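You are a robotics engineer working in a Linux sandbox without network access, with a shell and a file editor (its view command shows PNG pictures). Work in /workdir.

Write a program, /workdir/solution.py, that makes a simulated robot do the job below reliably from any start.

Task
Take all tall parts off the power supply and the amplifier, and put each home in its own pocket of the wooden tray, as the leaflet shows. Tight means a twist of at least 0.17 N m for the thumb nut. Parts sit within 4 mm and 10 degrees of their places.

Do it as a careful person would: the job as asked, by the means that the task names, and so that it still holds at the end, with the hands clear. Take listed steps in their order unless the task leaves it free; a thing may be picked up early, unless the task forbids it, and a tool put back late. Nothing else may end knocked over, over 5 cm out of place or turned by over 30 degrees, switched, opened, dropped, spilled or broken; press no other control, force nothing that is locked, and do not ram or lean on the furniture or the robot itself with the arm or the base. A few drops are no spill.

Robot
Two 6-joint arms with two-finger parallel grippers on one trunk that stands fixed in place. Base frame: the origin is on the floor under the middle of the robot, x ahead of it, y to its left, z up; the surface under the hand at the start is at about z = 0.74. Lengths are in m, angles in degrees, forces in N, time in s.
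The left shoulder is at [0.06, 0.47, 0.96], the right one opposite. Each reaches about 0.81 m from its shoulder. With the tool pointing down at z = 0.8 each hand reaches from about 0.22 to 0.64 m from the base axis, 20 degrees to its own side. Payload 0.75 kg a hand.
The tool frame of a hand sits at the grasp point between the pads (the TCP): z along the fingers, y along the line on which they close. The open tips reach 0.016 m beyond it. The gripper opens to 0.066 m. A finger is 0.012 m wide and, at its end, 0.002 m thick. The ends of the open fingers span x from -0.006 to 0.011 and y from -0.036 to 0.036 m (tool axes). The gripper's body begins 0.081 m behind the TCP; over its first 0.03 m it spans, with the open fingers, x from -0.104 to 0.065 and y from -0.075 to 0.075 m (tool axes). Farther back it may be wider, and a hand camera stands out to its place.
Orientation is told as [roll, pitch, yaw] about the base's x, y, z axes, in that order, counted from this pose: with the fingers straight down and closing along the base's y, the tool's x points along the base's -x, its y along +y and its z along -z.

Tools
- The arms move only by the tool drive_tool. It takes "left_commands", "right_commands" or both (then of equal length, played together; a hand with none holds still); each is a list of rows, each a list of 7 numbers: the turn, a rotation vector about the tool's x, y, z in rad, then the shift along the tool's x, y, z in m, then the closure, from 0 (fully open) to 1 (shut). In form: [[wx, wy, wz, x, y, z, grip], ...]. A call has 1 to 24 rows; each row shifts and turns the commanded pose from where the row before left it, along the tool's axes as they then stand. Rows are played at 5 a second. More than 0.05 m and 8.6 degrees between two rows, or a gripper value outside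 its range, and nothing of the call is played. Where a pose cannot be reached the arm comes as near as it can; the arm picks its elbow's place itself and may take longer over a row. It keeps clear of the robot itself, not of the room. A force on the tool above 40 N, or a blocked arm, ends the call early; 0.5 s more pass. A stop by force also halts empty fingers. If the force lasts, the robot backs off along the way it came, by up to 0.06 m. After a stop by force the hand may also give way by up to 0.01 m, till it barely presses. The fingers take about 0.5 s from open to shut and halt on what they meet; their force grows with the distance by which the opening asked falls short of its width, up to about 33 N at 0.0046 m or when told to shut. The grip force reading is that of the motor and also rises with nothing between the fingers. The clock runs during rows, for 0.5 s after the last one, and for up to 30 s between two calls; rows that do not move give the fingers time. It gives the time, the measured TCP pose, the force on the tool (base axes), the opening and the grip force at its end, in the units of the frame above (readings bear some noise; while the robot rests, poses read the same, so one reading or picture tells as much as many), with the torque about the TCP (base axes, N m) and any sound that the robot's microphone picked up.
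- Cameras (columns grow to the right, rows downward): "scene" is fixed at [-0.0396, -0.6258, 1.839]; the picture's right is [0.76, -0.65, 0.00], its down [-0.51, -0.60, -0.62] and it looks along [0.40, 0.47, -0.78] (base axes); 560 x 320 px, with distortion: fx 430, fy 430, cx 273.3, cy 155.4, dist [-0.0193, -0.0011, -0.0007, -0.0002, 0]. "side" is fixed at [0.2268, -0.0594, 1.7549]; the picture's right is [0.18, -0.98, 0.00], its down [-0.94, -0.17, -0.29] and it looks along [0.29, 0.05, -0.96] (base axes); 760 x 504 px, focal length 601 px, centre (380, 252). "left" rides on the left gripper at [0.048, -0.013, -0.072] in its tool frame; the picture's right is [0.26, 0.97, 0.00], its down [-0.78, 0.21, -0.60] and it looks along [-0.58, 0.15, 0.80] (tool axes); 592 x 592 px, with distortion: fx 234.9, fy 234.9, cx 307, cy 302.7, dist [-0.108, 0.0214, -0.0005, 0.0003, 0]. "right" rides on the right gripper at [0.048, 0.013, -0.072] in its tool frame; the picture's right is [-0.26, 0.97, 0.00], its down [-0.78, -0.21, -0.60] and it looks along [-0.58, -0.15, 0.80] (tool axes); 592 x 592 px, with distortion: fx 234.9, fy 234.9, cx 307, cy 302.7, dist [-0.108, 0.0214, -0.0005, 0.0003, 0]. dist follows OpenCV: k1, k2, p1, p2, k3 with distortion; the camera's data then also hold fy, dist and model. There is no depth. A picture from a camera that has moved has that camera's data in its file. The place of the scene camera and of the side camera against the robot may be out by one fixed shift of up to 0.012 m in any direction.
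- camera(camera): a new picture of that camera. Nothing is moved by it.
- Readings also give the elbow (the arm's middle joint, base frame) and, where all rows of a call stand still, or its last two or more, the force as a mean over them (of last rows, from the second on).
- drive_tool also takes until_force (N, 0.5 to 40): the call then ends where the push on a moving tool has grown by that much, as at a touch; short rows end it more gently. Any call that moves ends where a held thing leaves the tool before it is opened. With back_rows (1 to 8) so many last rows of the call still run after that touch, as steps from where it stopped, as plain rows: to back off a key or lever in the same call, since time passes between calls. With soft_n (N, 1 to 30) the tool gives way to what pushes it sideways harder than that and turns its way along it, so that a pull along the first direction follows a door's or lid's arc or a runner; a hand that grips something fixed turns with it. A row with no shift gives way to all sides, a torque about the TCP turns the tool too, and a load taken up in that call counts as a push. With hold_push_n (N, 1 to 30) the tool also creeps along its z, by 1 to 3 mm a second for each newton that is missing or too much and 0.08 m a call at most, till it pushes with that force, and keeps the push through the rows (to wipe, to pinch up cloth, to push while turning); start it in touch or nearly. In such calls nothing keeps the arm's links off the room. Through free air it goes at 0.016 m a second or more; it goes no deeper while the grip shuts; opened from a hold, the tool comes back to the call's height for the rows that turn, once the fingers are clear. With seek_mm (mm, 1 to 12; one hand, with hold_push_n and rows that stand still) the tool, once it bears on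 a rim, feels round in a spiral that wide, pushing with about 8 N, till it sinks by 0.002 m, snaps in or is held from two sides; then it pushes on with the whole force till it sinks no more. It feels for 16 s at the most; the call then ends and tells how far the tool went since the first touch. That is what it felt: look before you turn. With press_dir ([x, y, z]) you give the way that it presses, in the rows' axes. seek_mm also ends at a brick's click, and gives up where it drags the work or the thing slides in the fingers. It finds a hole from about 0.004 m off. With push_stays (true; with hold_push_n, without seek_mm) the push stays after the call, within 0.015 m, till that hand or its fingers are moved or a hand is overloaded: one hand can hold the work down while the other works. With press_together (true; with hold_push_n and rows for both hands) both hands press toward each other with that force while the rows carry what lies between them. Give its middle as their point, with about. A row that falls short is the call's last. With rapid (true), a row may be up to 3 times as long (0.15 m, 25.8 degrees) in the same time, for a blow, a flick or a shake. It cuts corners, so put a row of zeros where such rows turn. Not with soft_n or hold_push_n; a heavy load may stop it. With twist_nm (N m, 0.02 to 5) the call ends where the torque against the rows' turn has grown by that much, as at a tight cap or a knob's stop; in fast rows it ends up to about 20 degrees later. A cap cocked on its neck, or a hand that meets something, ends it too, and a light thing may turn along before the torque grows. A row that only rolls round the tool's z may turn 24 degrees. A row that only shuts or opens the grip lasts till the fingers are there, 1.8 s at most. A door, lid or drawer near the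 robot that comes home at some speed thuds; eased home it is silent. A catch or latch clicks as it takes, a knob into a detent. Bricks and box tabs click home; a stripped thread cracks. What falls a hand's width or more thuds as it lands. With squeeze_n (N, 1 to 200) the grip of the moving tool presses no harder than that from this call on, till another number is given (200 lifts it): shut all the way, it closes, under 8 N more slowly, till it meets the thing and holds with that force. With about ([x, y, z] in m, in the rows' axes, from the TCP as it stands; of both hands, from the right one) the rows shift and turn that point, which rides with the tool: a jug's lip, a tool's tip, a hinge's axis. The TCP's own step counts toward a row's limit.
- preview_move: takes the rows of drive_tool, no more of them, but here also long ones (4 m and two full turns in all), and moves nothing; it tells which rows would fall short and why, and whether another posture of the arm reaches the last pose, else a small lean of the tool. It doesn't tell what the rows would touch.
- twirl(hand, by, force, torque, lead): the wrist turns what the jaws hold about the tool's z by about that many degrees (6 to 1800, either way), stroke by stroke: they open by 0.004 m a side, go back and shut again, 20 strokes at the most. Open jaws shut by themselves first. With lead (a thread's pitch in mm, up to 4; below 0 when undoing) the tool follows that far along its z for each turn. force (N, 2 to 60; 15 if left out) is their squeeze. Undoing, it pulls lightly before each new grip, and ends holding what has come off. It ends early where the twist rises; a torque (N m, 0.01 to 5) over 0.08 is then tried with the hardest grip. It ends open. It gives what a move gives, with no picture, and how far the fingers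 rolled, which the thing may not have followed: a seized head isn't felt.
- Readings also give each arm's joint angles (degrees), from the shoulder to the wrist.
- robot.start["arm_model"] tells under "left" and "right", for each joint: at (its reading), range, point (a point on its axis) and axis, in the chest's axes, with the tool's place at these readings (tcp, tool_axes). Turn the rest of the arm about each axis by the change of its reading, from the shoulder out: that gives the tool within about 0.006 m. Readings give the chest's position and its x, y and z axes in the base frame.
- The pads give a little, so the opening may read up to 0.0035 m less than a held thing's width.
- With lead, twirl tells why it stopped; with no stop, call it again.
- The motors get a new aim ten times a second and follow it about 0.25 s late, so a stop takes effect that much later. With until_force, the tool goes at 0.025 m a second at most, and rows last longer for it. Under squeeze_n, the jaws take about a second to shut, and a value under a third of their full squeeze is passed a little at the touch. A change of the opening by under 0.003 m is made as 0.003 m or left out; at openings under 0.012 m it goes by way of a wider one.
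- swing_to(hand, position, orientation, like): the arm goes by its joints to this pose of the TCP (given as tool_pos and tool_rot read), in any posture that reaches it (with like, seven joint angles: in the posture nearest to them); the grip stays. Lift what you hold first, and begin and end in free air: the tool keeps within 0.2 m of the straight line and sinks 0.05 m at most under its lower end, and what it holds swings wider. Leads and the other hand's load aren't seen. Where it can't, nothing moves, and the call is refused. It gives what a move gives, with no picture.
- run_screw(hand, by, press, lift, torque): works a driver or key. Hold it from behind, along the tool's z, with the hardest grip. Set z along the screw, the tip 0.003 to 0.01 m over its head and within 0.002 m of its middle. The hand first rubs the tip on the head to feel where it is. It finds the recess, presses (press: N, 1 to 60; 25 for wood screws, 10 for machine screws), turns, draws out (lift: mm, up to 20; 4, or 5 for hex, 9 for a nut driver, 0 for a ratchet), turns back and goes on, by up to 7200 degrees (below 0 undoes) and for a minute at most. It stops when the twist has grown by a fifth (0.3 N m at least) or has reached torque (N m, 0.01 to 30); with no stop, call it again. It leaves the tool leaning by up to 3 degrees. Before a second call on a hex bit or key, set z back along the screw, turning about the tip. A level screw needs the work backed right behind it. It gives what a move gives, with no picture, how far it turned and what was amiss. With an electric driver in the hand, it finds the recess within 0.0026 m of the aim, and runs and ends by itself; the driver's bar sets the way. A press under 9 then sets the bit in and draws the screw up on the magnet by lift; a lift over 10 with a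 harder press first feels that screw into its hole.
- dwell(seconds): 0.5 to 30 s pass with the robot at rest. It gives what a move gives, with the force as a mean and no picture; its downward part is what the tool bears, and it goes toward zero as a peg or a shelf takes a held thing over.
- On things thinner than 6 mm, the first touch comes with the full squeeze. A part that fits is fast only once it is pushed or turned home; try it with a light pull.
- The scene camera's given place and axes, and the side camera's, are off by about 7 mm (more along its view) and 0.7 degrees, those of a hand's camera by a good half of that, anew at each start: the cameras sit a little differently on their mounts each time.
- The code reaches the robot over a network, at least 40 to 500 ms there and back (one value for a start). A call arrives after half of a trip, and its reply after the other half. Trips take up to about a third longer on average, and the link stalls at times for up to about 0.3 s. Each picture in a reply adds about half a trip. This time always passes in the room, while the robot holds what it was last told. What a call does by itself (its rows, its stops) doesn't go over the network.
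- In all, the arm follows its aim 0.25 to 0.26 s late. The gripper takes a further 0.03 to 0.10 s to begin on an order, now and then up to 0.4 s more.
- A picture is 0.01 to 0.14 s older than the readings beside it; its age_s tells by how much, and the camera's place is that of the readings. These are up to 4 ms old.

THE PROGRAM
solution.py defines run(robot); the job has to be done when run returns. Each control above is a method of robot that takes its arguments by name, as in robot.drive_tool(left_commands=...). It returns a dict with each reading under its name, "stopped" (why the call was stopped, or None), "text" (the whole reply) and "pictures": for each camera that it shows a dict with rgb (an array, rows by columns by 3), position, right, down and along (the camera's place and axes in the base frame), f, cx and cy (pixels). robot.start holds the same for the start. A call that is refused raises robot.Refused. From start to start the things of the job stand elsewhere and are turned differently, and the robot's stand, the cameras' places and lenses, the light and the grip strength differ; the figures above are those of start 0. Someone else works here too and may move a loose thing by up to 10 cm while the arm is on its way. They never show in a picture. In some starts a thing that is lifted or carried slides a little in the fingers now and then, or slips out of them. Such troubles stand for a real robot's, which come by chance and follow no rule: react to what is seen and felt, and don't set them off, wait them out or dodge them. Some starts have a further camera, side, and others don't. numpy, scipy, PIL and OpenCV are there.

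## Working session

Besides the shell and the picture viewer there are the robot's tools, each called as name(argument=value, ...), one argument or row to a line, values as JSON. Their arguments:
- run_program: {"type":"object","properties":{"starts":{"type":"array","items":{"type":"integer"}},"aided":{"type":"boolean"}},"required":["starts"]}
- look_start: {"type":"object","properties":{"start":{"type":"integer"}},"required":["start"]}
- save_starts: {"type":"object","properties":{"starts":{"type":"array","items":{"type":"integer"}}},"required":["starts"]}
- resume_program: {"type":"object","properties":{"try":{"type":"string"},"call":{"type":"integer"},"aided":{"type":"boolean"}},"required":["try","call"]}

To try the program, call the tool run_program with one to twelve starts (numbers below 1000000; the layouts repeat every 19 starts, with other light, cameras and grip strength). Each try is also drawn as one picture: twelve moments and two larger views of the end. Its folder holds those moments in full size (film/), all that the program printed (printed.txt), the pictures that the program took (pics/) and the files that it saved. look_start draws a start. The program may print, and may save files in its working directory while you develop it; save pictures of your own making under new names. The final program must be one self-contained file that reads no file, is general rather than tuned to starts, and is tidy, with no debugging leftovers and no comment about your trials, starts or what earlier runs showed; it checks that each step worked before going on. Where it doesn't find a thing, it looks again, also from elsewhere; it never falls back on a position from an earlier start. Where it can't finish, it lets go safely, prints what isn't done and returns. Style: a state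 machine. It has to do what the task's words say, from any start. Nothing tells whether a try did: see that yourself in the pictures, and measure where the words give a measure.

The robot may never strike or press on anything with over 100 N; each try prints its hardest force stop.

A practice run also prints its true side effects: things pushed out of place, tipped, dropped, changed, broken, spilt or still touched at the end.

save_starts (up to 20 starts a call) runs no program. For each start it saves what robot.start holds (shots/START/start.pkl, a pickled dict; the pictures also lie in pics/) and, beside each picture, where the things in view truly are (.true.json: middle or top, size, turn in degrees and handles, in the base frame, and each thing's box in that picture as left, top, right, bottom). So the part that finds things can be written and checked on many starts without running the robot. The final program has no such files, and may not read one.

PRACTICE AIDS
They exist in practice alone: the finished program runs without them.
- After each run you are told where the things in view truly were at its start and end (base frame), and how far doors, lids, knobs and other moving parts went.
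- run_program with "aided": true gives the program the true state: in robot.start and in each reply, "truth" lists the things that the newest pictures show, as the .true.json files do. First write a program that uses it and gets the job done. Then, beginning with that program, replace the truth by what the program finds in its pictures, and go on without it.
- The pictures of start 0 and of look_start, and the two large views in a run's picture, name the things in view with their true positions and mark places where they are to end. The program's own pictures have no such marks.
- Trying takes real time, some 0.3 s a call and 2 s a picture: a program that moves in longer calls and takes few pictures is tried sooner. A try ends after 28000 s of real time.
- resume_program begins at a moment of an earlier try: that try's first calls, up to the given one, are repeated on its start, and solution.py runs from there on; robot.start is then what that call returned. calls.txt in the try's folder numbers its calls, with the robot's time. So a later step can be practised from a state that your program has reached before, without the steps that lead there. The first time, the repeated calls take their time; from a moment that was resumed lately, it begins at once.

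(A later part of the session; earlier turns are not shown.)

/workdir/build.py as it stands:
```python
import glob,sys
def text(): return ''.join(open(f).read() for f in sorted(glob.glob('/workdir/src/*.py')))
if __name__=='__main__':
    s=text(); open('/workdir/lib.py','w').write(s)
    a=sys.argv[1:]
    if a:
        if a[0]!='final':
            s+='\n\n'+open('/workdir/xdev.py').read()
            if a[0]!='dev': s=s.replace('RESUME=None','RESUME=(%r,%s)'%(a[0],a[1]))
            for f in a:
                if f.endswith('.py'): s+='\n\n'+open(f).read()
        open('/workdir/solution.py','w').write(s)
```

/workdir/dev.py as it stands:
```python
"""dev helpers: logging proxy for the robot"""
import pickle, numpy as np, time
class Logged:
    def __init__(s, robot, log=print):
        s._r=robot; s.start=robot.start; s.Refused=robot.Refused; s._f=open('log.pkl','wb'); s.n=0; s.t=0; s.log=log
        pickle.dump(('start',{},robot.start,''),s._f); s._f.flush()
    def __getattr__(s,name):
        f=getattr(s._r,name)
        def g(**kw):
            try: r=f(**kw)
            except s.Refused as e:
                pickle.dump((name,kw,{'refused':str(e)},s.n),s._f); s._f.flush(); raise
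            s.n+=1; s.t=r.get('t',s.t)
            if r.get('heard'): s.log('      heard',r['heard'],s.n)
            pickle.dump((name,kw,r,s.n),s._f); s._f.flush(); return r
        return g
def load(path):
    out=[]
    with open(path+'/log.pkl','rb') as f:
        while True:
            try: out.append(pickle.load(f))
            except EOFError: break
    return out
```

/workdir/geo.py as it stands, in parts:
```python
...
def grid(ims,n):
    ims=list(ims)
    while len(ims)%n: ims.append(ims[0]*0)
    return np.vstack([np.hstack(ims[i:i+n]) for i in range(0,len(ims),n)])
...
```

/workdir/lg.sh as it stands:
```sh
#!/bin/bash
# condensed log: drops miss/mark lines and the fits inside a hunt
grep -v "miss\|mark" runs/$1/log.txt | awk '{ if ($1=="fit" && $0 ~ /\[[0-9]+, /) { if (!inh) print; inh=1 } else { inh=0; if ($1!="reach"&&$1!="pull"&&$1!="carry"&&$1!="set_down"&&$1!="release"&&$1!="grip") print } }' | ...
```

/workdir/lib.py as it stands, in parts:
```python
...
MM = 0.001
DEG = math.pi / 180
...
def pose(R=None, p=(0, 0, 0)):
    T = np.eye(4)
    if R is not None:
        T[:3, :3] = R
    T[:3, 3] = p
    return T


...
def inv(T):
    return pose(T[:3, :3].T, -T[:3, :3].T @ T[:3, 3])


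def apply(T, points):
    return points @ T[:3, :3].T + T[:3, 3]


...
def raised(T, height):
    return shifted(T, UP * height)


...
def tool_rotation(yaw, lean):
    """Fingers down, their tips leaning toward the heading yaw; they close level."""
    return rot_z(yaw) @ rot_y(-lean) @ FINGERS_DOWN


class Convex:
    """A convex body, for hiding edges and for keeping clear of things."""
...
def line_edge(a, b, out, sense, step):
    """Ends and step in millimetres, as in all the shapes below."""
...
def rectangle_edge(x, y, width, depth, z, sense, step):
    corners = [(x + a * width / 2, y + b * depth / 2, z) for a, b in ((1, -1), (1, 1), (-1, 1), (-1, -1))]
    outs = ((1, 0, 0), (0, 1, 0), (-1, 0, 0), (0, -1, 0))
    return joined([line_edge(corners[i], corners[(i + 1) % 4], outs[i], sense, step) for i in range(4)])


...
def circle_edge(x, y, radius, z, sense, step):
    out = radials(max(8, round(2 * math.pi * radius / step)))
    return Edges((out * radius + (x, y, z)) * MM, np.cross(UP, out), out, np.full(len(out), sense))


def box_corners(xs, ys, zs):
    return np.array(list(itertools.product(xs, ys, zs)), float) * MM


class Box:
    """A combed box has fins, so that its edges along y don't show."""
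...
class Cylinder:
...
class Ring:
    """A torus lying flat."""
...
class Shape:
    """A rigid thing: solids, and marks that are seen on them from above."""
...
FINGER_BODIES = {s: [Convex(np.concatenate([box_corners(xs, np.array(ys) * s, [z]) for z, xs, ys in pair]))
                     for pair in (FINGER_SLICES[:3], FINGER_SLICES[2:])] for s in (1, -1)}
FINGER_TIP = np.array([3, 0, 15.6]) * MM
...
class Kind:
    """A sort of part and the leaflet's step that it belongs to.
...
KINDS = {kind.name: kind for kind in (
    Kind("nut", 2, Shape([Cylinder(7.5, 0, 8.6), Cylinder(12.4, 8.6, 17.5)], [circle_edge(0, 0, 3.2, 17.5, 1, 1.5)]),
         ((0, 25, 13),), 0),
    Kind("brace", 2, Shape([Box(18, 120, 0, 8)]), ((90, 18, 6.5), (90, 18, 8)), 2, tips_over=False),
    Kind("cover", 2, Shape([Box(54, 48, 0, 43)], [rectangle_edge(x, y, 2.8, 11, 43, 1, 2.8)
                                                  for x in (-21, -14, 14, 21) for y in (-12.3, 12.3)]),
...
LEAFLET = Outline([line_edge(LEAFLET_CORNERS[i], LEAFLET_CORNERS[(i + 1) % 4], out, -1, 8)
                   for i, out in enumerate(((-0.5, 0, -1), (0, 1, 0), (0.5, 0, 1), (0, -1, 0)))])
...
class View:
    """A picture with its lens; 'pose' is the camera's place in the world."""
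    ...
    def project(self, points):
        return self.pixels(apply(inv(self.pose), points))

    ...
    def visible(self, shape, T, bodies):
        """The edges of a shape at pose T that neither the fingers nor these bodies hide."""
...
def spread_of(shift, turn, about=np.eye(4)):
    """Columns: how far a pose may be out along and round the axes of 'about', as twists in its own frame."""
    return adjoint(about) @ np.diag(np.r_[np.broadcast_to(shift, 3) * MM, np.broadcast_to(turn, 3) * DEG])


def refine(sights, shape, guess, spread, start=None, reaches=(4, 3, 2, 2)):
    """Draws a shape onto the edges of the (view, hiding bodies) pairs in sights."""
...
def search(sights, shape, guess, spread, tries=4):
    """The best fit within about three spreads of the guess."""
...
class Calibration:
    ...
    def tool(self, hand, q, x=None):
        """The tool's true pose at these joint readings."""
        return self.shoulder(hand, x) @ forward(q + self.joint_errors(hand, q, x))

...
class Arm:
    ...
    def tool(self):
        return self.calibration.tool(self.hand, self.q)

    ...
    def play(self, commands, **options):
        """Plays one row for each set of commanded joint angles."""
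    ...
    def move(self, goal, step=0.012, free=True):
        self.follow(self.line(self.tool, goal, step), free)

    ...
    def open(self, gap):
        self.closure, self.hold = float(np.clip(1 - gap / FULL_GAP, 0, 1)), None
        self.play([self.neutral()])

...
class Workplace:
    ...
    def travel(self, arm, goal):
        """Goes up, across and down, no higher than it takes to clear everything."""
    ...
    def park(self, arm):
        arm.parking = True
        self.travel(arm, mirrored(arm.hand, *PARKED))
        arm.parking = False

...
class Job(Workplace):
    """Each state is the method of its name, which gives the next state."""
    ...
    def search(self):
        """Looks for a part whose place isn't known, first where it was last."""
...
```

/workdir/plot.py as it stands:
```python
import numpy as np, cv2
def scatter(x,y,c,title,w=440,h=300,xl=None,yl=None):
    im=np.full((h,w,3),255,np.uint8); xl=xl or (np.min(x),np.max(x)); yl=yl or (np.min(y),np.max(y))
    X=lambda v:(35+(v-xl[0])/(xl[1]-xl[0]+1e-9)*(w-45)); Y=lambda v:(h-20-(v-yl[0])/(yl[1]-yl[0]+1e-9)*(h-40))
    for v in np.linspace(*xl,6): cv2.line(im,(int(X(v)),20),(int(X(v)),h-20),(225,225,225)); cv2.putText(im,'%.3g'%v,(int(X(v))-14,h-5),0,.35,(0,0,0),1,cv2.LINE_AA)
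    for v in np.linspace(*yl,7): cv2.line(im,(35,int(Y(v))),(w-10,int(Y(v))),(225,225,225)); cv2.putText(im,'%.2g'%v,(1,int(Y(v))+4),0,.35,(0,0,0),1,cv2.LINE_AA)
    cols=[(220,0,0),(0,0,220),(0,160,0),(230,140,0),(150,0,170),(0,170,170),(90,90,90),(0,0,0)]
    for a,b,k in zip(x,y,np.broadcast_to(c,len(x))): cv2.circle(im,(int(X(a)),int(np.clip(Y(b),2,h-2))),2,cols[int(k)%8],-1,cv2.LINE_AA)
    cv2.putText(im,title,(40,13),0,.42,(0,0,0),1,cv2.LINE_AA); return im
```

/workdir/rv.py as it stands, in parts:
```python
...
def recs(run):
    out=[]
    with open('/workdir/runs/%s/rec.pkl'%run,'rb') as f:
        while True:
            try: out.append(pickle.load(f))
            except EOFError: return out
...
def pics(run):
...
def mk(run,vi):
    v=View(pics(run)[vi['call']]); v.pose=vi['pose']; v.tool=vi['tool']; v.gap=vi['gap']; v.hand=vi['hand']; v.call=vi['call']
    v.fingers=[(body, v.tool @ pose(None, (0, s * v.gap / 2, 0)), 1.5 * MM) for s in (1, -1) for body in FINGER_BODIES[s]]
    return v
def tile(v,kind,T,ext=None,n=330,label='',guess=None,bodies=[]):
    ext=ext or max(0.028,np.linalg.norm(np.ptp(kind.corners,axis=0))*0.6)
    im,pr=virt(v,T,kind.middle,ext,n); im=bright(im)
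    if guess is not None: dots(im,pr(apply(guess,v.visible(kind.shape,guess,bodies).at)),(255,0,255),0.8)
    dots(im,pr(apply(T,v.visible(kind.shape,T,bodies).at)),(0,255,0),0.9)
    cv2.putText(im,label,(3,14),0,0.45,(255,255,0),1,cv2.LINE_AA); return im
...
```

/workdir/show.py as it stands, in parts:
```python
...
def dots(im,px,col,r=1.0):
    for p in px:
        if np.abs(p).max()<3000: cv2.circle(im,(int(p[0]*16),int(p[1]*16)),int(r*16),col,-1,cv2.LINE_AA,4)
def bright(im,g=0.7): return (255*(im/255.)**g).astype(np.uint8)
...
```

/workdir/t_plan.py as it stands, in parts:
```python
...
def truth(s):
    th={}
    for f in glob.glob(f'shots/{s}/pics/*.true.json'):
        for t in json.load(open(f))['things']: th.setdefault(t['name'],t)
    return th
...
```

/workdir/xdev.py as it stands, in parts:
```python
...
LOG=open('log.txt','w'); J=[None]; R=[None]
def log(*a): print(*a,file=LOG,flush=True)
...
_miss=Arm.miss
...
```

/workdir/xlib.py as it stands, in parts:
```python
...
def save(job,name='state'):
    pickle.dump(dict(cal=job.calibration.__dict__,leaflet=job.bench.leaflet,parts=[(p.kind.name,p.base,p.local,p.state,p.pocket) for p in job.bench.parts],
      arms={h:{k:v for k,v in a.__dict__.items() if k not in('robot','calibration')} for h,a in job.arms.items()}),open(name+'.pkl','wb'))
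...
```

```bash
cd /workdir && cat runs/013_start1/log.txt
```

```text
start        e [-0.24  0.66  0.42 -0.21 -0.07 -0.27] tcp [ 1.04 -3.79 -8.15]
down         e [-0.14 -0.02  1.12 -0.06 -0.65 -0.24] tcp [-0.06 -2.89 -5.45]
 still       e [-0.16  0.07  1.13 -0.02 -0.66 -0.26] tcp [-0.16 -2.99 -6.35]
down         e [ 0.18  0.23  1.05 -0.08  0.03  0.12] tcp [-3.86 -3.29 -7.05]
 still       e [ 0.19  0.20  1.09 -0.06 -0.11  0.04] tcp [-3.76 -2.89 -7.05]
down         e [ 0.27  0.24  0.93 -0.10 -0.08  0.13] tcp [-4.06 -2.09 -6.65]
down         e [ 0.23  0.25  0.39 -0.08  0.09  0.12] tcp [-2.86 -0.89 -4.15]
slow down    e [ 0.12 -0.15  0.75 -0.03 -0.36  0.13] tcp [-1.76 -0.79 -2.25]
slow down    e [ 0.04  0.23  0.59 -0.02  0.22  0.10] tcp [-2.26 -2.79 -4.85]
slow down    e [ 0.06 -0.02  0.37  0.03 -0.02  0.17] tcp [-1.36 -0.79 -1.55]
down         e [ 0.11  0.01  0.58 -0.17 -0.03  0.21] tcp [-1.66 -1.69 -2.85]
 dither      e [ 0.06  0.18  0.55 -0.08  0.01  0.14] tcp [-1.66 -1.99 -4.25]
 dither      e [ 0.04  0.47  0.44 -0.07  0.04  0.11] tcp [-1.66 -2.19 -6.45]
down         e [ 0.09 -0.20  0.62 -0.14  0.01  0.19] tcp [-1.56 -1.69 -1.05]
 dither      e [ 0.08  0.14  0.68 -0.08 -0.08  0.17] tcp [-1.96 -1.99 -4.55]
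 dither      e [ 0.11  0.29  0.66 -0.11 -0.08  0.18] tcp [-2.16 -2.09 -5.85]
down         e [ 0.20  0.04  0.65 -0.13  0.32  0.27] tcp [-3.36 -2.39 -3.25]
 dither      e [ 0.17  0.31  0.48 -0.08  0.30  0.23] tcp [-3.06 -2.19 -5.05]
 dither      e [ 0.21  0.32  0.51 -0.18  0.09  0.29] tcp [-2.76 -1.69 -5.35]
down nopad   e [ 0.17  0.52  0.12 -0.16 -0.08  0.27] tcp [-1.46 -0.29 -5.45]
 still       e [ 0.18  0.84 -0.09 -0.17  0.17  0.35] tcp [-1.76 -0.69 -7.35]
down nopad   e [ 0.19 -0.04  0.80 -0.18 -0.07  0.38] tcp [-2.66 -1.89 -3.45]
 still       e [ 0.19  0.10  0.67 -0.18 -0.07  0.38] tcp [-2.46 -1.59 -4.15]
down nopad   e [ 0.18 -0.05  0.42 -0.18 -0.03  0.29] tcp [-1.76 -0.69 -1.55]
 still       e [ 0.17  0.03  0.51 -0.20 -0.07  0.38] tcp [-1.86 -1.09 -2.75]
down         e [ 0.18 -0.27  2.09 -0.15 -0.68  0.33] tcp [-4.26 -4.39 -7.65]
 spin3       e [ 0.15 -0.05  1.78 -0.09 -0.50  0.40] tcp [-4.06 -4.09 -8.15]
down         e [ 0.16 -0.24  1.62 -0.17 -0.46  0.34] tcp [-3.46 -3.49 -5.55]
 spin3       e [ 0.15  0.49  0.52 -0.12  0.27  0.79] tcp [-2.96 -2.69 -6.85]
down         e [ 0.14  0.61  0.05 -0.13  0.48  0.49] tcp [-2.26 -1.89 -5.75]
 spin3       e [ 0.17  0.82 -0.19 -0.16  0.43  0.63] tcp [-1.96 -1.09 -6.55]
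swing 100.2  e [ 0.16  0.18  0.05 -0.17  0.11  0.37] tcp [-1.26 -0.19 -1.85]
 still 101.6 e [ 0.14  0.30  0.07 -0.12  0.05  0.34] tcp [-1.26 -0.29 -3.15]
swing 104.5  e [-0.05  0.05  0.70 -0.04 -0.16  0.14] tcp [-0.86 -2.39 -3.85]
 still 105.8 e [-0.08  0.32  0.68 -0.02 -0.18  0.20] tcp [-0.86 -2.69 -6.25]
swing 108.6  e [-0.05  0.06  0.88  0.04 -0.04  0.22] tcp [-1.76 -3.19 -4.75]
 still 110.0 e [-0.04  0.15  0.79  0.04 -0.04  0.22] tcp [-1.66 -2.99 -5.15]
step         e [ 0.02  1.62 -0.32  0.05  0.33  0.18] tcp [ -1.38  -1.44 -13.47]
step         e [-0.02  1.20  0.02  0.08  0.18  0.15] tcp [ -1.34  -1.92 -11.25]
step         e [-0.01  0.80  0.46  0.10 -0.29  0.18] tcp [-1.29 -1.49 -9.82]
step         e [ 0.02  0.50  0.44  0.07 -0.28  0.12] tcp [-1.22 -1.04 -6.88]
step         e [ 0.02  0.43  0.34  0.04 -0.05  0.11] tcp [-1.24 -1.37 -5.64]
step         e [0.03 0.52 0.31 0.03 0.16 0.20] tcp [-1.76 -1.99 -6.20]
step         e [-0.01  0.40  0.41  0.11  0.04  0.16] tcp [-1.66 -1.89 -5.65]
step         e [-0.01  0.22  0.35  0.05 -0.10  0.18] tcp [-0.85 -1.18 -3.71]
step         e [-0.04  0.18  0.14  0.17 -0.12  0.16] tcp [-0.44 -0.25 -2.35]
step         e [-0.03  0.45  0.50  0.12 -0.12  0.12] tcp [-1.51 -2.00 -6.60]
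step         e [-0.04  0.46  0.35  0.14  0.16  0.09] tcp [-1.67 -2.34 -5.84]
step         e [-0.01  0.36  0.25  0.08 -0.04  0.14] tcp [-1.02 -1.27 -4.58]
```

```bash
cd /workdir && cat > x6.py <<'EOF'

def rates_of(arm,point):
    here=apply(arm.tool,point)
    return np.array([apply(arm.calibration.tool(arm.hand,arm.q+d*1e-5),point)-here for d in np.eye(6)]).T/1e-5
def nudge(arm,by,point,gain=1.0):
    J=rates_of(arm,point); freedom=np.array([1,by[2]<0,0,1,1.5,0])
    rows=3 if by[2]<0 else 2
    dq=np.linalg.lstsq(J[:rows]*freedom,by[:rows],rcond=None)[0]*freedom*gain
    moving=np.abs(dq)>np.array([.02,.02,.04,.05,.05,.2])*DEG
    way=np.where(moving,np.sign(dq),arm.way)
    band=np.array([.3,2.4,.8,.25,.3,.4])*DEG
    c=arm.command+np.where(moving,dq+(way!=arm.way)*way*band,0); arm.way=way
    arm.play([c,c])
def run(robot):
    robot=R[0]=Logged(robot,log); job=J[0]=Job(robot); arm=job.arms['right']
    job.park(job.arms['left']); job.park(arm)
    P=FINGER_TIP
    def say(goal): m=_miss(arm,goal,P)*1e3; print('%5.1f %4.1f %4.1f'%tuple(m),end=' |',file=LOG,flush=True); return m/1e3
    for x,y,hd,ln in((.376,-.03,85,-10),(.49,-.06,0,20),(.52,-.17,-5,0),(.47,.0,60,25)):
      goal=pose(tool_rotation(hd*DEG,ln*DEG),(x,y,.88)); job.travel(arm,raised(goal,.03)); log('posture',np.round(arm.q/DEG))
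      for k in range(5):
        arm.move(raised(goal,.025)); arm.move(raised(goal,.002),0.008); m=say(goal)
        for i in range(4):
            if np.linalg.norm(m[:2])<.0004 and m[2]<.001: break
            nudge(arm,-np.r_[m[:2],m[2]*.7*(m[2]>.001)],P); m=say(goal)
        print(' DOWN',end='',file=LOG)
        arm.move(raised(arm.tool,-.003),0.003); say(goal); log()
EOF
python3 build.py dev x6.py
```

```text
(no output)
```

run_program(
  starts=[3],
)

```text
start 3: the program ran to its end; ended at 219 s after 129 calls; force stops 0; side effects: none; picture: runs/014_start3/film.png
truly, at the start (base frame, m): pocket tray middle [0.479, -0.017, 0.746], turned -84.0 degrees; main transformer middle [0.51, 0.383, 0.764], turned -90.0 degrees; little choke middle [0.578, 0.3, 0.76], turned -90.0 degrees; little choke middle [0.442, 0.3, 0.76], turned -90.0 degrees; wide ring coil middle [0.51, 0.3, 0.755], turned -90.0 degrees; narrow ring coil middle [0.442, -0.291, 0.753], turned -90.0 degrees; narrow ring coil middle [0.442, -0.399, 0.753], turned -90.0 degrees; long cooling block middle [0.566, -0.291, 0.764], turned -90.0 degrees; long cooling block middle [0.566, -0.399, 0.764], turned -90.0 degrees; short cooling block middle [0.465, -0.345, 0.759], turned -90.0 degrees; fat capacitor middle [0.58, -0.345, 0.765], turned -90.0 degrees; fat capacitor middle [0.526, -0.345, 0.765], turned -90.0 degrees; slim capacitor middle [0.499, -0.291, 0.759], turned -90.0 degrees; slim capacitor middle [0.499, -0.399, 0.759], turned -90.0 degrees; shield cover middle [0.733, 0.351, 0.761], turned -71.0 degrees; steel brace middle [0.51, 0.383, 0.793], turned -90.0 degrees
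truly, at the end (base frame, m): pocket tray middle [0.479, -0.017, 0.746], turned -84.0 degrees; main transformer middle [0.51, 0.383, 0.764], turned -90.0 degrees; little choke middle [0.578, 0.3, 0.76], turned -90.0 degrees; little choke middle [0.442, 0.3, 0.76], turned -90.0 degrees; wide ring coil middle [0.51, 0.3, 0.755], turned -90.0 degrees; narrow ring coil middle [0.442, -0.291, 0.753], turned -90.0 degrees; narrow ring coil middle [0.442, -0.399, 0.753], turned -90.0 degrees; long cooling block middle [0.566, -0.291, 0.764], turned -90.0 degrees; long cooling block middle [0.566, -0.399, 0.764], turned -90.0 degrees; short cooling block middle [0.465, -0.345, 0.759], turned -90.0 degrees; fat capacitor middle [0.58, -0.345, 0.765], turned -90.0 degrees; fat capacitor middle [0.526, -0.345, 0.765], turned -90.0 degrees; slim capacitor middle [0.499, -0.291, 0.759], turned -90.0 degrees; slim capacitor middle [0.499, -0.399, 0.759], turned -90.0 degrees; shield cover middle [0.733, 0.351, 0.761], turned -71.0 degrees; steel brace middle [0.51, 0.383, 0.793], turned -90.0 degrees
```

```bash
cd /workdir && cat runs/014_start3/log.txt
```

```text
posture [ 56.  51.  39.  -5.  99. -29.]
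 -0.4 -0.3 -1.3 | -0.7 -0.4 -1.8 | -0.7 -0.6 -2.5 | -0.6 -0.9 -5.4 |  1.5  1.3 -5.9 | DOWN  1.2  1.0 -10.3 |
 -0.4 -1.0  1.5 | -1.2 -0.5 -3.8 |  1.1 -0.5 -6.0 | -0.6  0.4 -6.2 | -0.3 -0.0 -6.3 | DOWN -0.3 -0.5 -11.6 |
 -1.5  1.2 -1.4 |  1.1 -0.8 -1.4 | -0.0  0.0 -1.6 | DOWN  0.1  0.0 -6.1 |
  0.1 -0.8  3.1 |  0.2 -0.2  1.5 | -0.4 -0.0 -0.4 | DOWN -0.4  0.1 -4.8 |
  0.2  1.1  0.6 | -0.2  0.3 -0.3 | DOWN -0.4 -0.0 -2.5 |
posture [ 49.  44.  54. -16.  70.  52.]
 -1.4 -0.8  2.2 |  0.3  0.2 -1.4 | DOWN -0.1 -1.8 -5.7 |
  0.2  0.3  3.3 | -0.6 -0.4 -1.6 | -0.7 -0.5 -1.8 | -0.1 -1.0 -2.1 |  0.1  1.2 -2.9 | DOWN -1.0  0.3 -6.7 |
 -1.3  0.2  2.8 | -0.6 -1.2 -1.2 |  0.2  0.6 -3.0 | -0.1 -1.0 -3.4 |  0.6  0.6 -3.3 | DOWN -1.3 -0.2 -11.0 |
 -0.6  1.0  3.0 |  1.1 -0.4  0.9 | -0.3  0.1 -0.3 | DOWN -0.7  0.4 -4.3 |
 -0.3 -0.5  3.7 | -0.3 -0.7  0.2 | -0.2 -0.8 -2.2 | -0.2  1.3 -2.2 |  0.1  0.8 -2.6 | DOWN  0.2 -0.1 -6.3 |
posture [33. 44. 52.  0. 85. 38.]
  1.6  1.8  3.2 | -0.6 -2.1 -1.3 | -0.8  0.5 -1.5 | -0.6  0.3 -1.7 |  0.2 -1.0 -1.7 | DOWN  0.0 -2.1 -6.1 |
  0.3  1.7  5.6 |  0.8 -1.3  1.5 | -0.4 -0.5 -1.0 | -1.1 -0.3 -3.6 | -0.5 -0.2 -4.1 | DOWN -0.9 -0.7 -8.9 |
  0.7  0.0  3.4 |  0.7  0.5  2.6 | -0.8 -0.3 -1.5 | -0.5 -0.4 -1.9 | -0.5 -0.4 -2.0 | DOWN -0.8 -0.5 -6.9 |
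  0.6 -0.0  5.0 | -0.9  1.2  0.1 |  0.2 -0.1 -0.6 | DOWN -0.0 -0.5 -3.0 |
 -1.1 -0.6  2.3 | -0.4 -0.4  0.4 | -0.6 -0.5 -1.5 |  0.4  0.8 -1.6 | -0.2 -0.5 -2.6 | DOWN -0.4 -0.6 -5.5 |
posture [ 47.  42.  58.   7.  56. -15.]
  1.1 -0.3  4.7 |  0.1  0.2  1.3 | -0.7  0.7 -0.1 |  0.2 -0.3 -0.6 | DOWN  0.2 -0.9 -4.3 |
  0.3 -0.4  2.8 |  0.2  0.3  0.6 | DOWN -0.5  1.7 -2.6 |
  0.1 -0.2  2.2 | -0.9 -0.3 -2.5 | -0.4  0.3 -2.6 | -0.4  0.2 -2.9 |  0.2 -0.3 -3.6 | DOWN  0.9 -1.7 -7.5 |
  1.8  0.8  3.7 |  0.2  0.1  1.1 | -1.6 -0.9 -3.0 |  0.3 -0.1 -3.1 | DOWN  1.0  0.2 -5.6 |
  0.6 -0.6  2.1 | -1.9  1.5  0.2 |  0.8 -1.4 -0.7 | -0.5 -0.6 -1.2 | -0.7 -0.4 -1.7 | DOWN -1.5 -1.2 -5.7 |
```

```bash
cd /workdir
python3 - <<'EOF'
import sys; sys.path.insert(0,'/workdir')
from t_plan import truth
for n,t in truth(0).items(): print(n,t['size'],t['foot_top_z'])
from rv import *
out=[]
for run in('012_start1','012_start3'):
    seen=set()
    for w,k in recs(run):
        if w=='fit' and k['state'] in('reach','release'):
            st=k['bench']['parts'][k['index']][3]; vi=k['views'][0]
            out.append(dict(run=run,kind=k['kind'],how=st,vi=vi,pic=pics(run)[vi['call']],guess=k['guess'],fit=k['fit']))
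        if w=='held' and (k['state']!='set_down'):
            vi=k['view']; out.append(dict(run=run,kind=k['kind'],how=k['state'],vi=vi,pic=pics(run)[vi['call']],guess=vi['tool']@inv(k['grasp']),fit=k['fit']))
pickle.dump(out,open('/workdir/close.pkl','wb')); print(len(out))
EOF
cat > t_shape.py <<'EOF'
from rv import *
DATA=pickle.load(open('/workdir/close.pkl','rb'))
def view(d):
    if 'v' not in d:
        v=View(d['pic']); vi=d['vi']; v.pose,v.tool,v.gap=vi['pose'],vi['tool'],vi['gap']
        v.fingers=[(body, v.tool @ pose(None, (0, s * v.gap / 2, 0)), 1.5 * MM) for s in (1, -1) for body in FINGER_BODIES[s]]; d['v']=v
    return d['v']
def sheet(kinds,n=4,shapes={},hows=('mounted','grip','carry','home')):
    ims=[]
    for name in kinds:
        for how in hows[:n]:
            ds=[d for d in DATA if d['kind']==name and d['how']==how] or [d for d in DATA if d['kind']==name and d['how']=='loose']; d=ds[-1]
            k=KINDS[name]; k=Kind(name,k.step,shapes.get(name,k.shape),k.grips,k.symmetry)
            ims.append(tile(view(d),k,d.get('T',d['fit']),ext=np.linalg.norm(np.ptp(k.corners,axis=0))*0.55,n=400,label=name+' '+how))
    geo.save('rv',geo.grid(ims,n))
if __name__=='__main__': sheet(sys.argv[1:])
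EOF
python3 t_shape.py nut "slim capacitor" "fat capacitor"
```

```text
pocket tray [0.44, 0.16, 0.012] [0.74, 0.752]
main transformer [0.041, 0.034, 0.034] [0.747, 0.781]
little choke [0.03, 0.024, 0.027] [0.747, 0.773]
wide ring coil [0.046, 0.043, 0.018] [0.747, 0.764]
narrow ring coil [0.034, 0.032, 0.014] [0.747, 0.76]
long cooling block [0.018, 0.056, 0.034] [0.747, 0.781]
short cooling block [0.016, 0.02, 0.024] [0.747, 0.771]
fat capacitor [0.022, 0.022, 0.036] [0.747, 0.783]
slim capacitor [0.013, 0.013, 0.025] [0.747, 0.772]
shield cover [0.054, 0.048, 0.043] [0.74, 0.783]
steel brace [0.018, 0.12, 0.008] [0.789, 0.797]
165
```

View /workdir/v/rv.png

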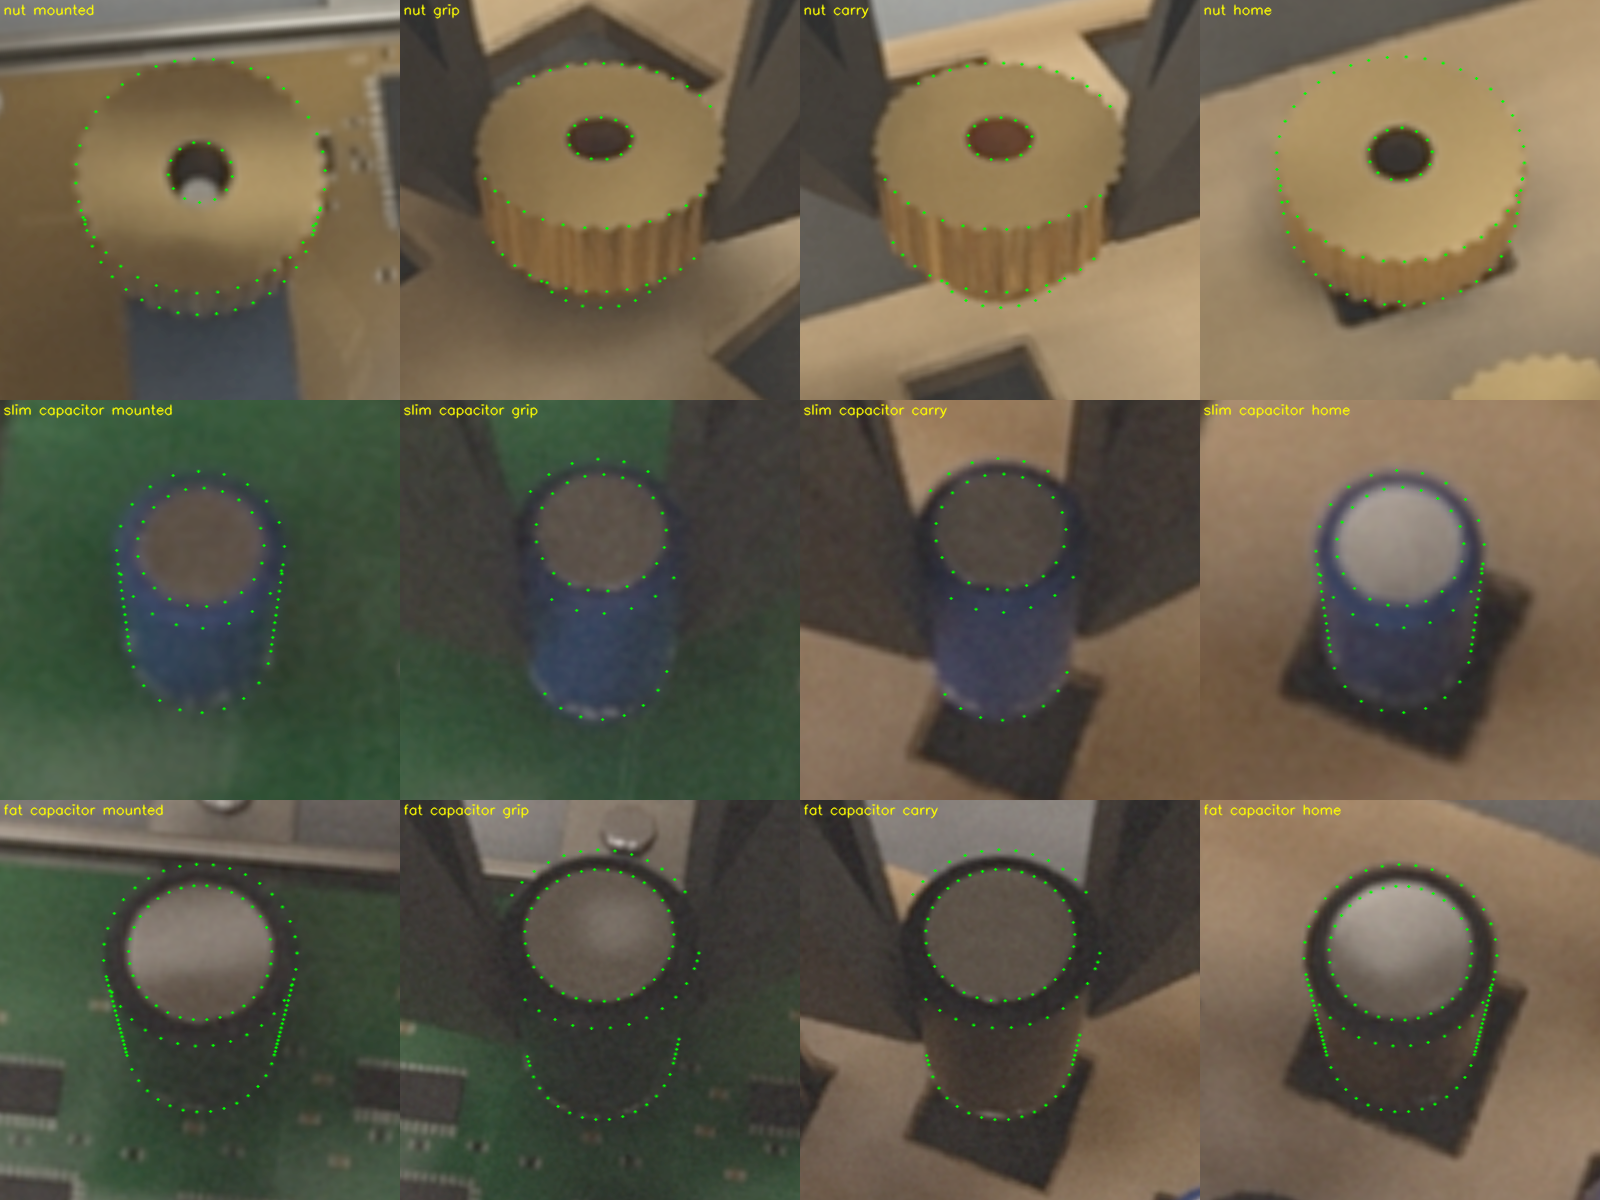

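```bash
cd /workdir && cat > t_shape2.py <<'EOF'
from t_shape import *
def block(w,l,h,fins,t,s):
    pitch=(l-t)/(fins-1); marks=[]
    for k,sg in itertools.product(range(fins-1),(1,-1)):
        a,b=k*pitch+t-l/2,(k+1)*pitch-l/2
        marks+=[line_edge((sg*s,a,h),(sg*w/2,a,h),(0,1,0),-1,3.5),line_edge((sg*s,b,h),(sg*w/2,b,h),(0,-1,0),-1,3.5),line_edge((sg*s,a,h),(sg*s,b,h),(sg,0,0),-1,2.5)]
    return Shape([Box(w,l,0,h,combed=True)],marks)
cap=lambda r,lo,h,r2,h2: Shape([Cylinder(r,lo,h)],[circle_edge(0,0,r2,h2,-1,1.5)])
M={'nut':(lambda r0,z,r,h,r2: Shape([Cylinder(r0,0,z),Cylinder(r,z,h)],[circle_edge(0,0,r2,h,1,1.5)]),[7.5,8.6,12.4,17.5,3.2]),
'slim capacitor':(cap,[6.5,0,24.5,4.9,25.2]),'fat capacitor':(cap,[11,0,35.2,8.1,36.2]),
'long block':(lambda w,l,h,t,s:block(w,l,h,10,t,s),[18,55,34,1.8,2.2]),'short block':(lambda w,l,h,t,s:block(w,l,h,4,t,s),[16,18.9,24,1.8,2.2]),
'narrow coil':(lambda r,h:Shape([Ring(r,h)]),[16,14.5]),'wide coil':(lambda r,h:Shape([Ring(r,h)]),[22,17.8]),
'choke':(lambda a,b,h,c,d,e,f:Shape([Box(a,b,0,h),Box(c,d,e,f)]),[30,11.4,26,21,24,3.5,22.8]),
'transformer':(lambda a,b,h,c,d,e,f:Shape([Box(a,b,0,h),Box(c,d,e,f)]),[41,15,34,28.5,34,4.5,29.5]),
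'brace':(lambda w,l,h,y,r:Shape([Box(w,l,0,h)],[circle_edge(0,s*y,r,h,1,1.5) for s in(1,-1)]),[18,120,8,50,3.3]),
'cover':(lambda w,l,h,x1,x2,y,a,b:Shape([Box(w,l,0,h)],[rectangle_edge(x,yy,a,b,h,1,2.8) for x in(-x1,-x2,x2,x1) for yy in(-y,y)]),[54,48,43,21,14,12.3,2.8,11])}
SP=spread_of([2,2,.15],[.1,.1,2])
def floor(d):
    if d['how']!='home': return []
    return [(Convex(box_corners((-100,100),(-100,100),(-5,6))),d['guess'],-.3*MM)]
def score(shape,ds,keep=False,sp=SP):
    s=[]
    for d in ds:
        f=refine([(view(d),floor(d))],shape,d['T'],sp,reaches=(2,2)); s.append(f.support)
        if keep: d['T']=f.pose; d['T'][2,3]=d['guess'][2,3]
    return np.mean(s)
for name in sys.argv[1:] or M:
    f,p=M[name]; p=np.array(p,float); ds=[d for d in DATA if d['kind']==name and d['how']!='carry']
    if name=='narrow coil': ds=[d for d in ds if not(d['run'].endswith('1') and 380<d['vi']['call']<446)]
    for d in ds: d['T']=search([(view(d),floor(d))],f(*p),d['guess'],SP).pose
    s0=best=score(f(*p),ds,True)
    for step in(.5,.25,.25,.12):
        for i in range(len(p)):
            for sg in(1,-1):
                while True:
                    q=p.copy(); q[i]+=sg*step; s=score(f(*q),ds)
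                    if s<=best+.001: break
                    p,best=q,s
        best=score(f(*p),ds,True)
    print(name,len(ds),'%.2f->%.2f'%(s0,best),np.round(p,1).tolist())
    print('   seat dev',[np.round((d['T']-d['guess'])[:2,3]*1e3,1).tolist() for d in ds if d['how']=='mounted'],flush=True)
EOF
python3 t_shape2.py
```

```text
nut 20 0.64->0.64 [6.0, 8.6, 12.4, 17.5, 3.2]
   seat dev [[0.1, 0.0], [0.5, 0.1], [0.2, -0.1], [0.1, 0.1]]
slim capacitor 12 0.63->0.66 [6.5, 1.6, 24.2, 4.9, 25.2]
   seat dev [[0.9, -0.1], [0.5, 0.2], [0.9, -0.1], [0.6, 0.3]]
fat capacitor 12 0.58->0.64 [11.0, 1.0, 35.0, 8.2, 36.3]
   seat dev [[0.9, 0.1], [1.0, 0.2], [0.9, 0.0], [1.0, 0.1]]
long block 12 0.37->0.40 [18.2, 54.5, 33.5, 1.8, 2.0]
   seat dev [[0.1, -0.3], [0.2, -0.1], [0.2, -0.3], [-0.0, -0.2]]
short block 6 0.50->0.73 [16.0, 20.2, 24.0, 1.9, 2.0]
   seat dev [[0.8, -0.2], [1.0, -0.3]]
narrow coil 15 0.49->0.49 [16.0, 14.1]
   seat dev [[0.2, 0.7], [0.4, 0.3], [0.3, 0.7], [0.3, -0.4]]
wide coil 6 0.41->0.41 [22.0, 17.8]
   seat dev [[0.2, -0.1], [0.1, 0.5]]
choke 12 0.62->0.65 [29.9, 11.6, 25.9, 21.0, 24.2, 4.0, 22.6]
   seat dev [[0.6, -0.1], [-1.1, 0.5], [0.8, -0.0], [0.2, 0.1]]
transformer 6 0.52->0.62 [40.8, 16.2, 34.1, 28.6, 34.1, 4.5, 29.5]
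   seat dev [[-0.0, -0.1], [0.1, -0.2]]
brace 10 0.57->0.58 [18.0, 119.9, 8.0, 49.5, 3.6]
   seat dev [[1.0, -0.0], [-0.1, -0.2]]
cover 3 0.54->0.87 [53.0, 47.0, 43.4, 21.0, 14.0, 12.0, 2.4, 12.0]
   seat dev []
```

```bash
cd /workdir && sed -i 's/\[18,55,34,1.8,2.2\]/[18,56.1,34,1.9,2.0]/' t_shape2.py && python3 t_shape2.py "long block"; python3 - <<'EOF'
import sys; sys.path.insert(0,'/workdir')
from rv import *
import re
for run in('012_start1','012_start3'):
    txt=open(f'/workdir/runs/{run}/log.txt').read()
    for nm in('tray','supp','ampl'):
        a=np.array([(float(m[1]),int(m[2])) for m in re.finditer(r'mark %s \d* ([\d.]+) (\d+)'%nm,txt)]); print(run,nm,len(a),np.percentile(a[:,0],[0,3,10,50,90]),np.percentile(a[:,1],[0,10,50]))
run='012_start3'; R=recs(run); ims=[]
k=[k for w,k in R if w=='hunt'][0]; L=k['bench']['leaflet']
vs=k['views'][:2]+[k for w,k in R if w=='fit' and k['state']=='release'][1]['views']
for vi in vs:
    v=mk(run,vi); im=bright(v.rgb).copy(); dots(im,v.project(apply(L,v.visible(LEAFLET,L,[]).at)),(0,255,0),1.3); ims.append(im)
geo.save('rv',geo.grid(ims,3))
EOF
```

```text
long block 12 0.41->0.43 [18.1, 56.6, 34.0, 1.6, 2.0]
   seat dev [[1.1, -0.3], [1.1, -0.1], [1.2, -0.3], [0.9, -0.2]]
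012_start1 tray 100 [0.4    0.5191 0.639  0.79   0.861 ] [ 53.   79.8 148.5]
012_start1 supp 38 [0.05   0.3822 0.4    0.43   0.75  ] [47. 51. 58.]
012_start1 ampl 30 [0.52  0.52  0.549 0.62  0.691] [ 71.  104.7 129.5]
012_start3 tray 90 [0.33   0.4668 0.63   0.74   0.84  ] [ 57.   98.6 169. ]
012_start3 supp 16 [0.41  0.437 0.505 0.685 0.77 ] [ 61.  69. 138.]
012_start3 ampl 49 [0.49   0.5244 0.576  0.61   0.696 ] [ 65.   81.4 102. ]
```

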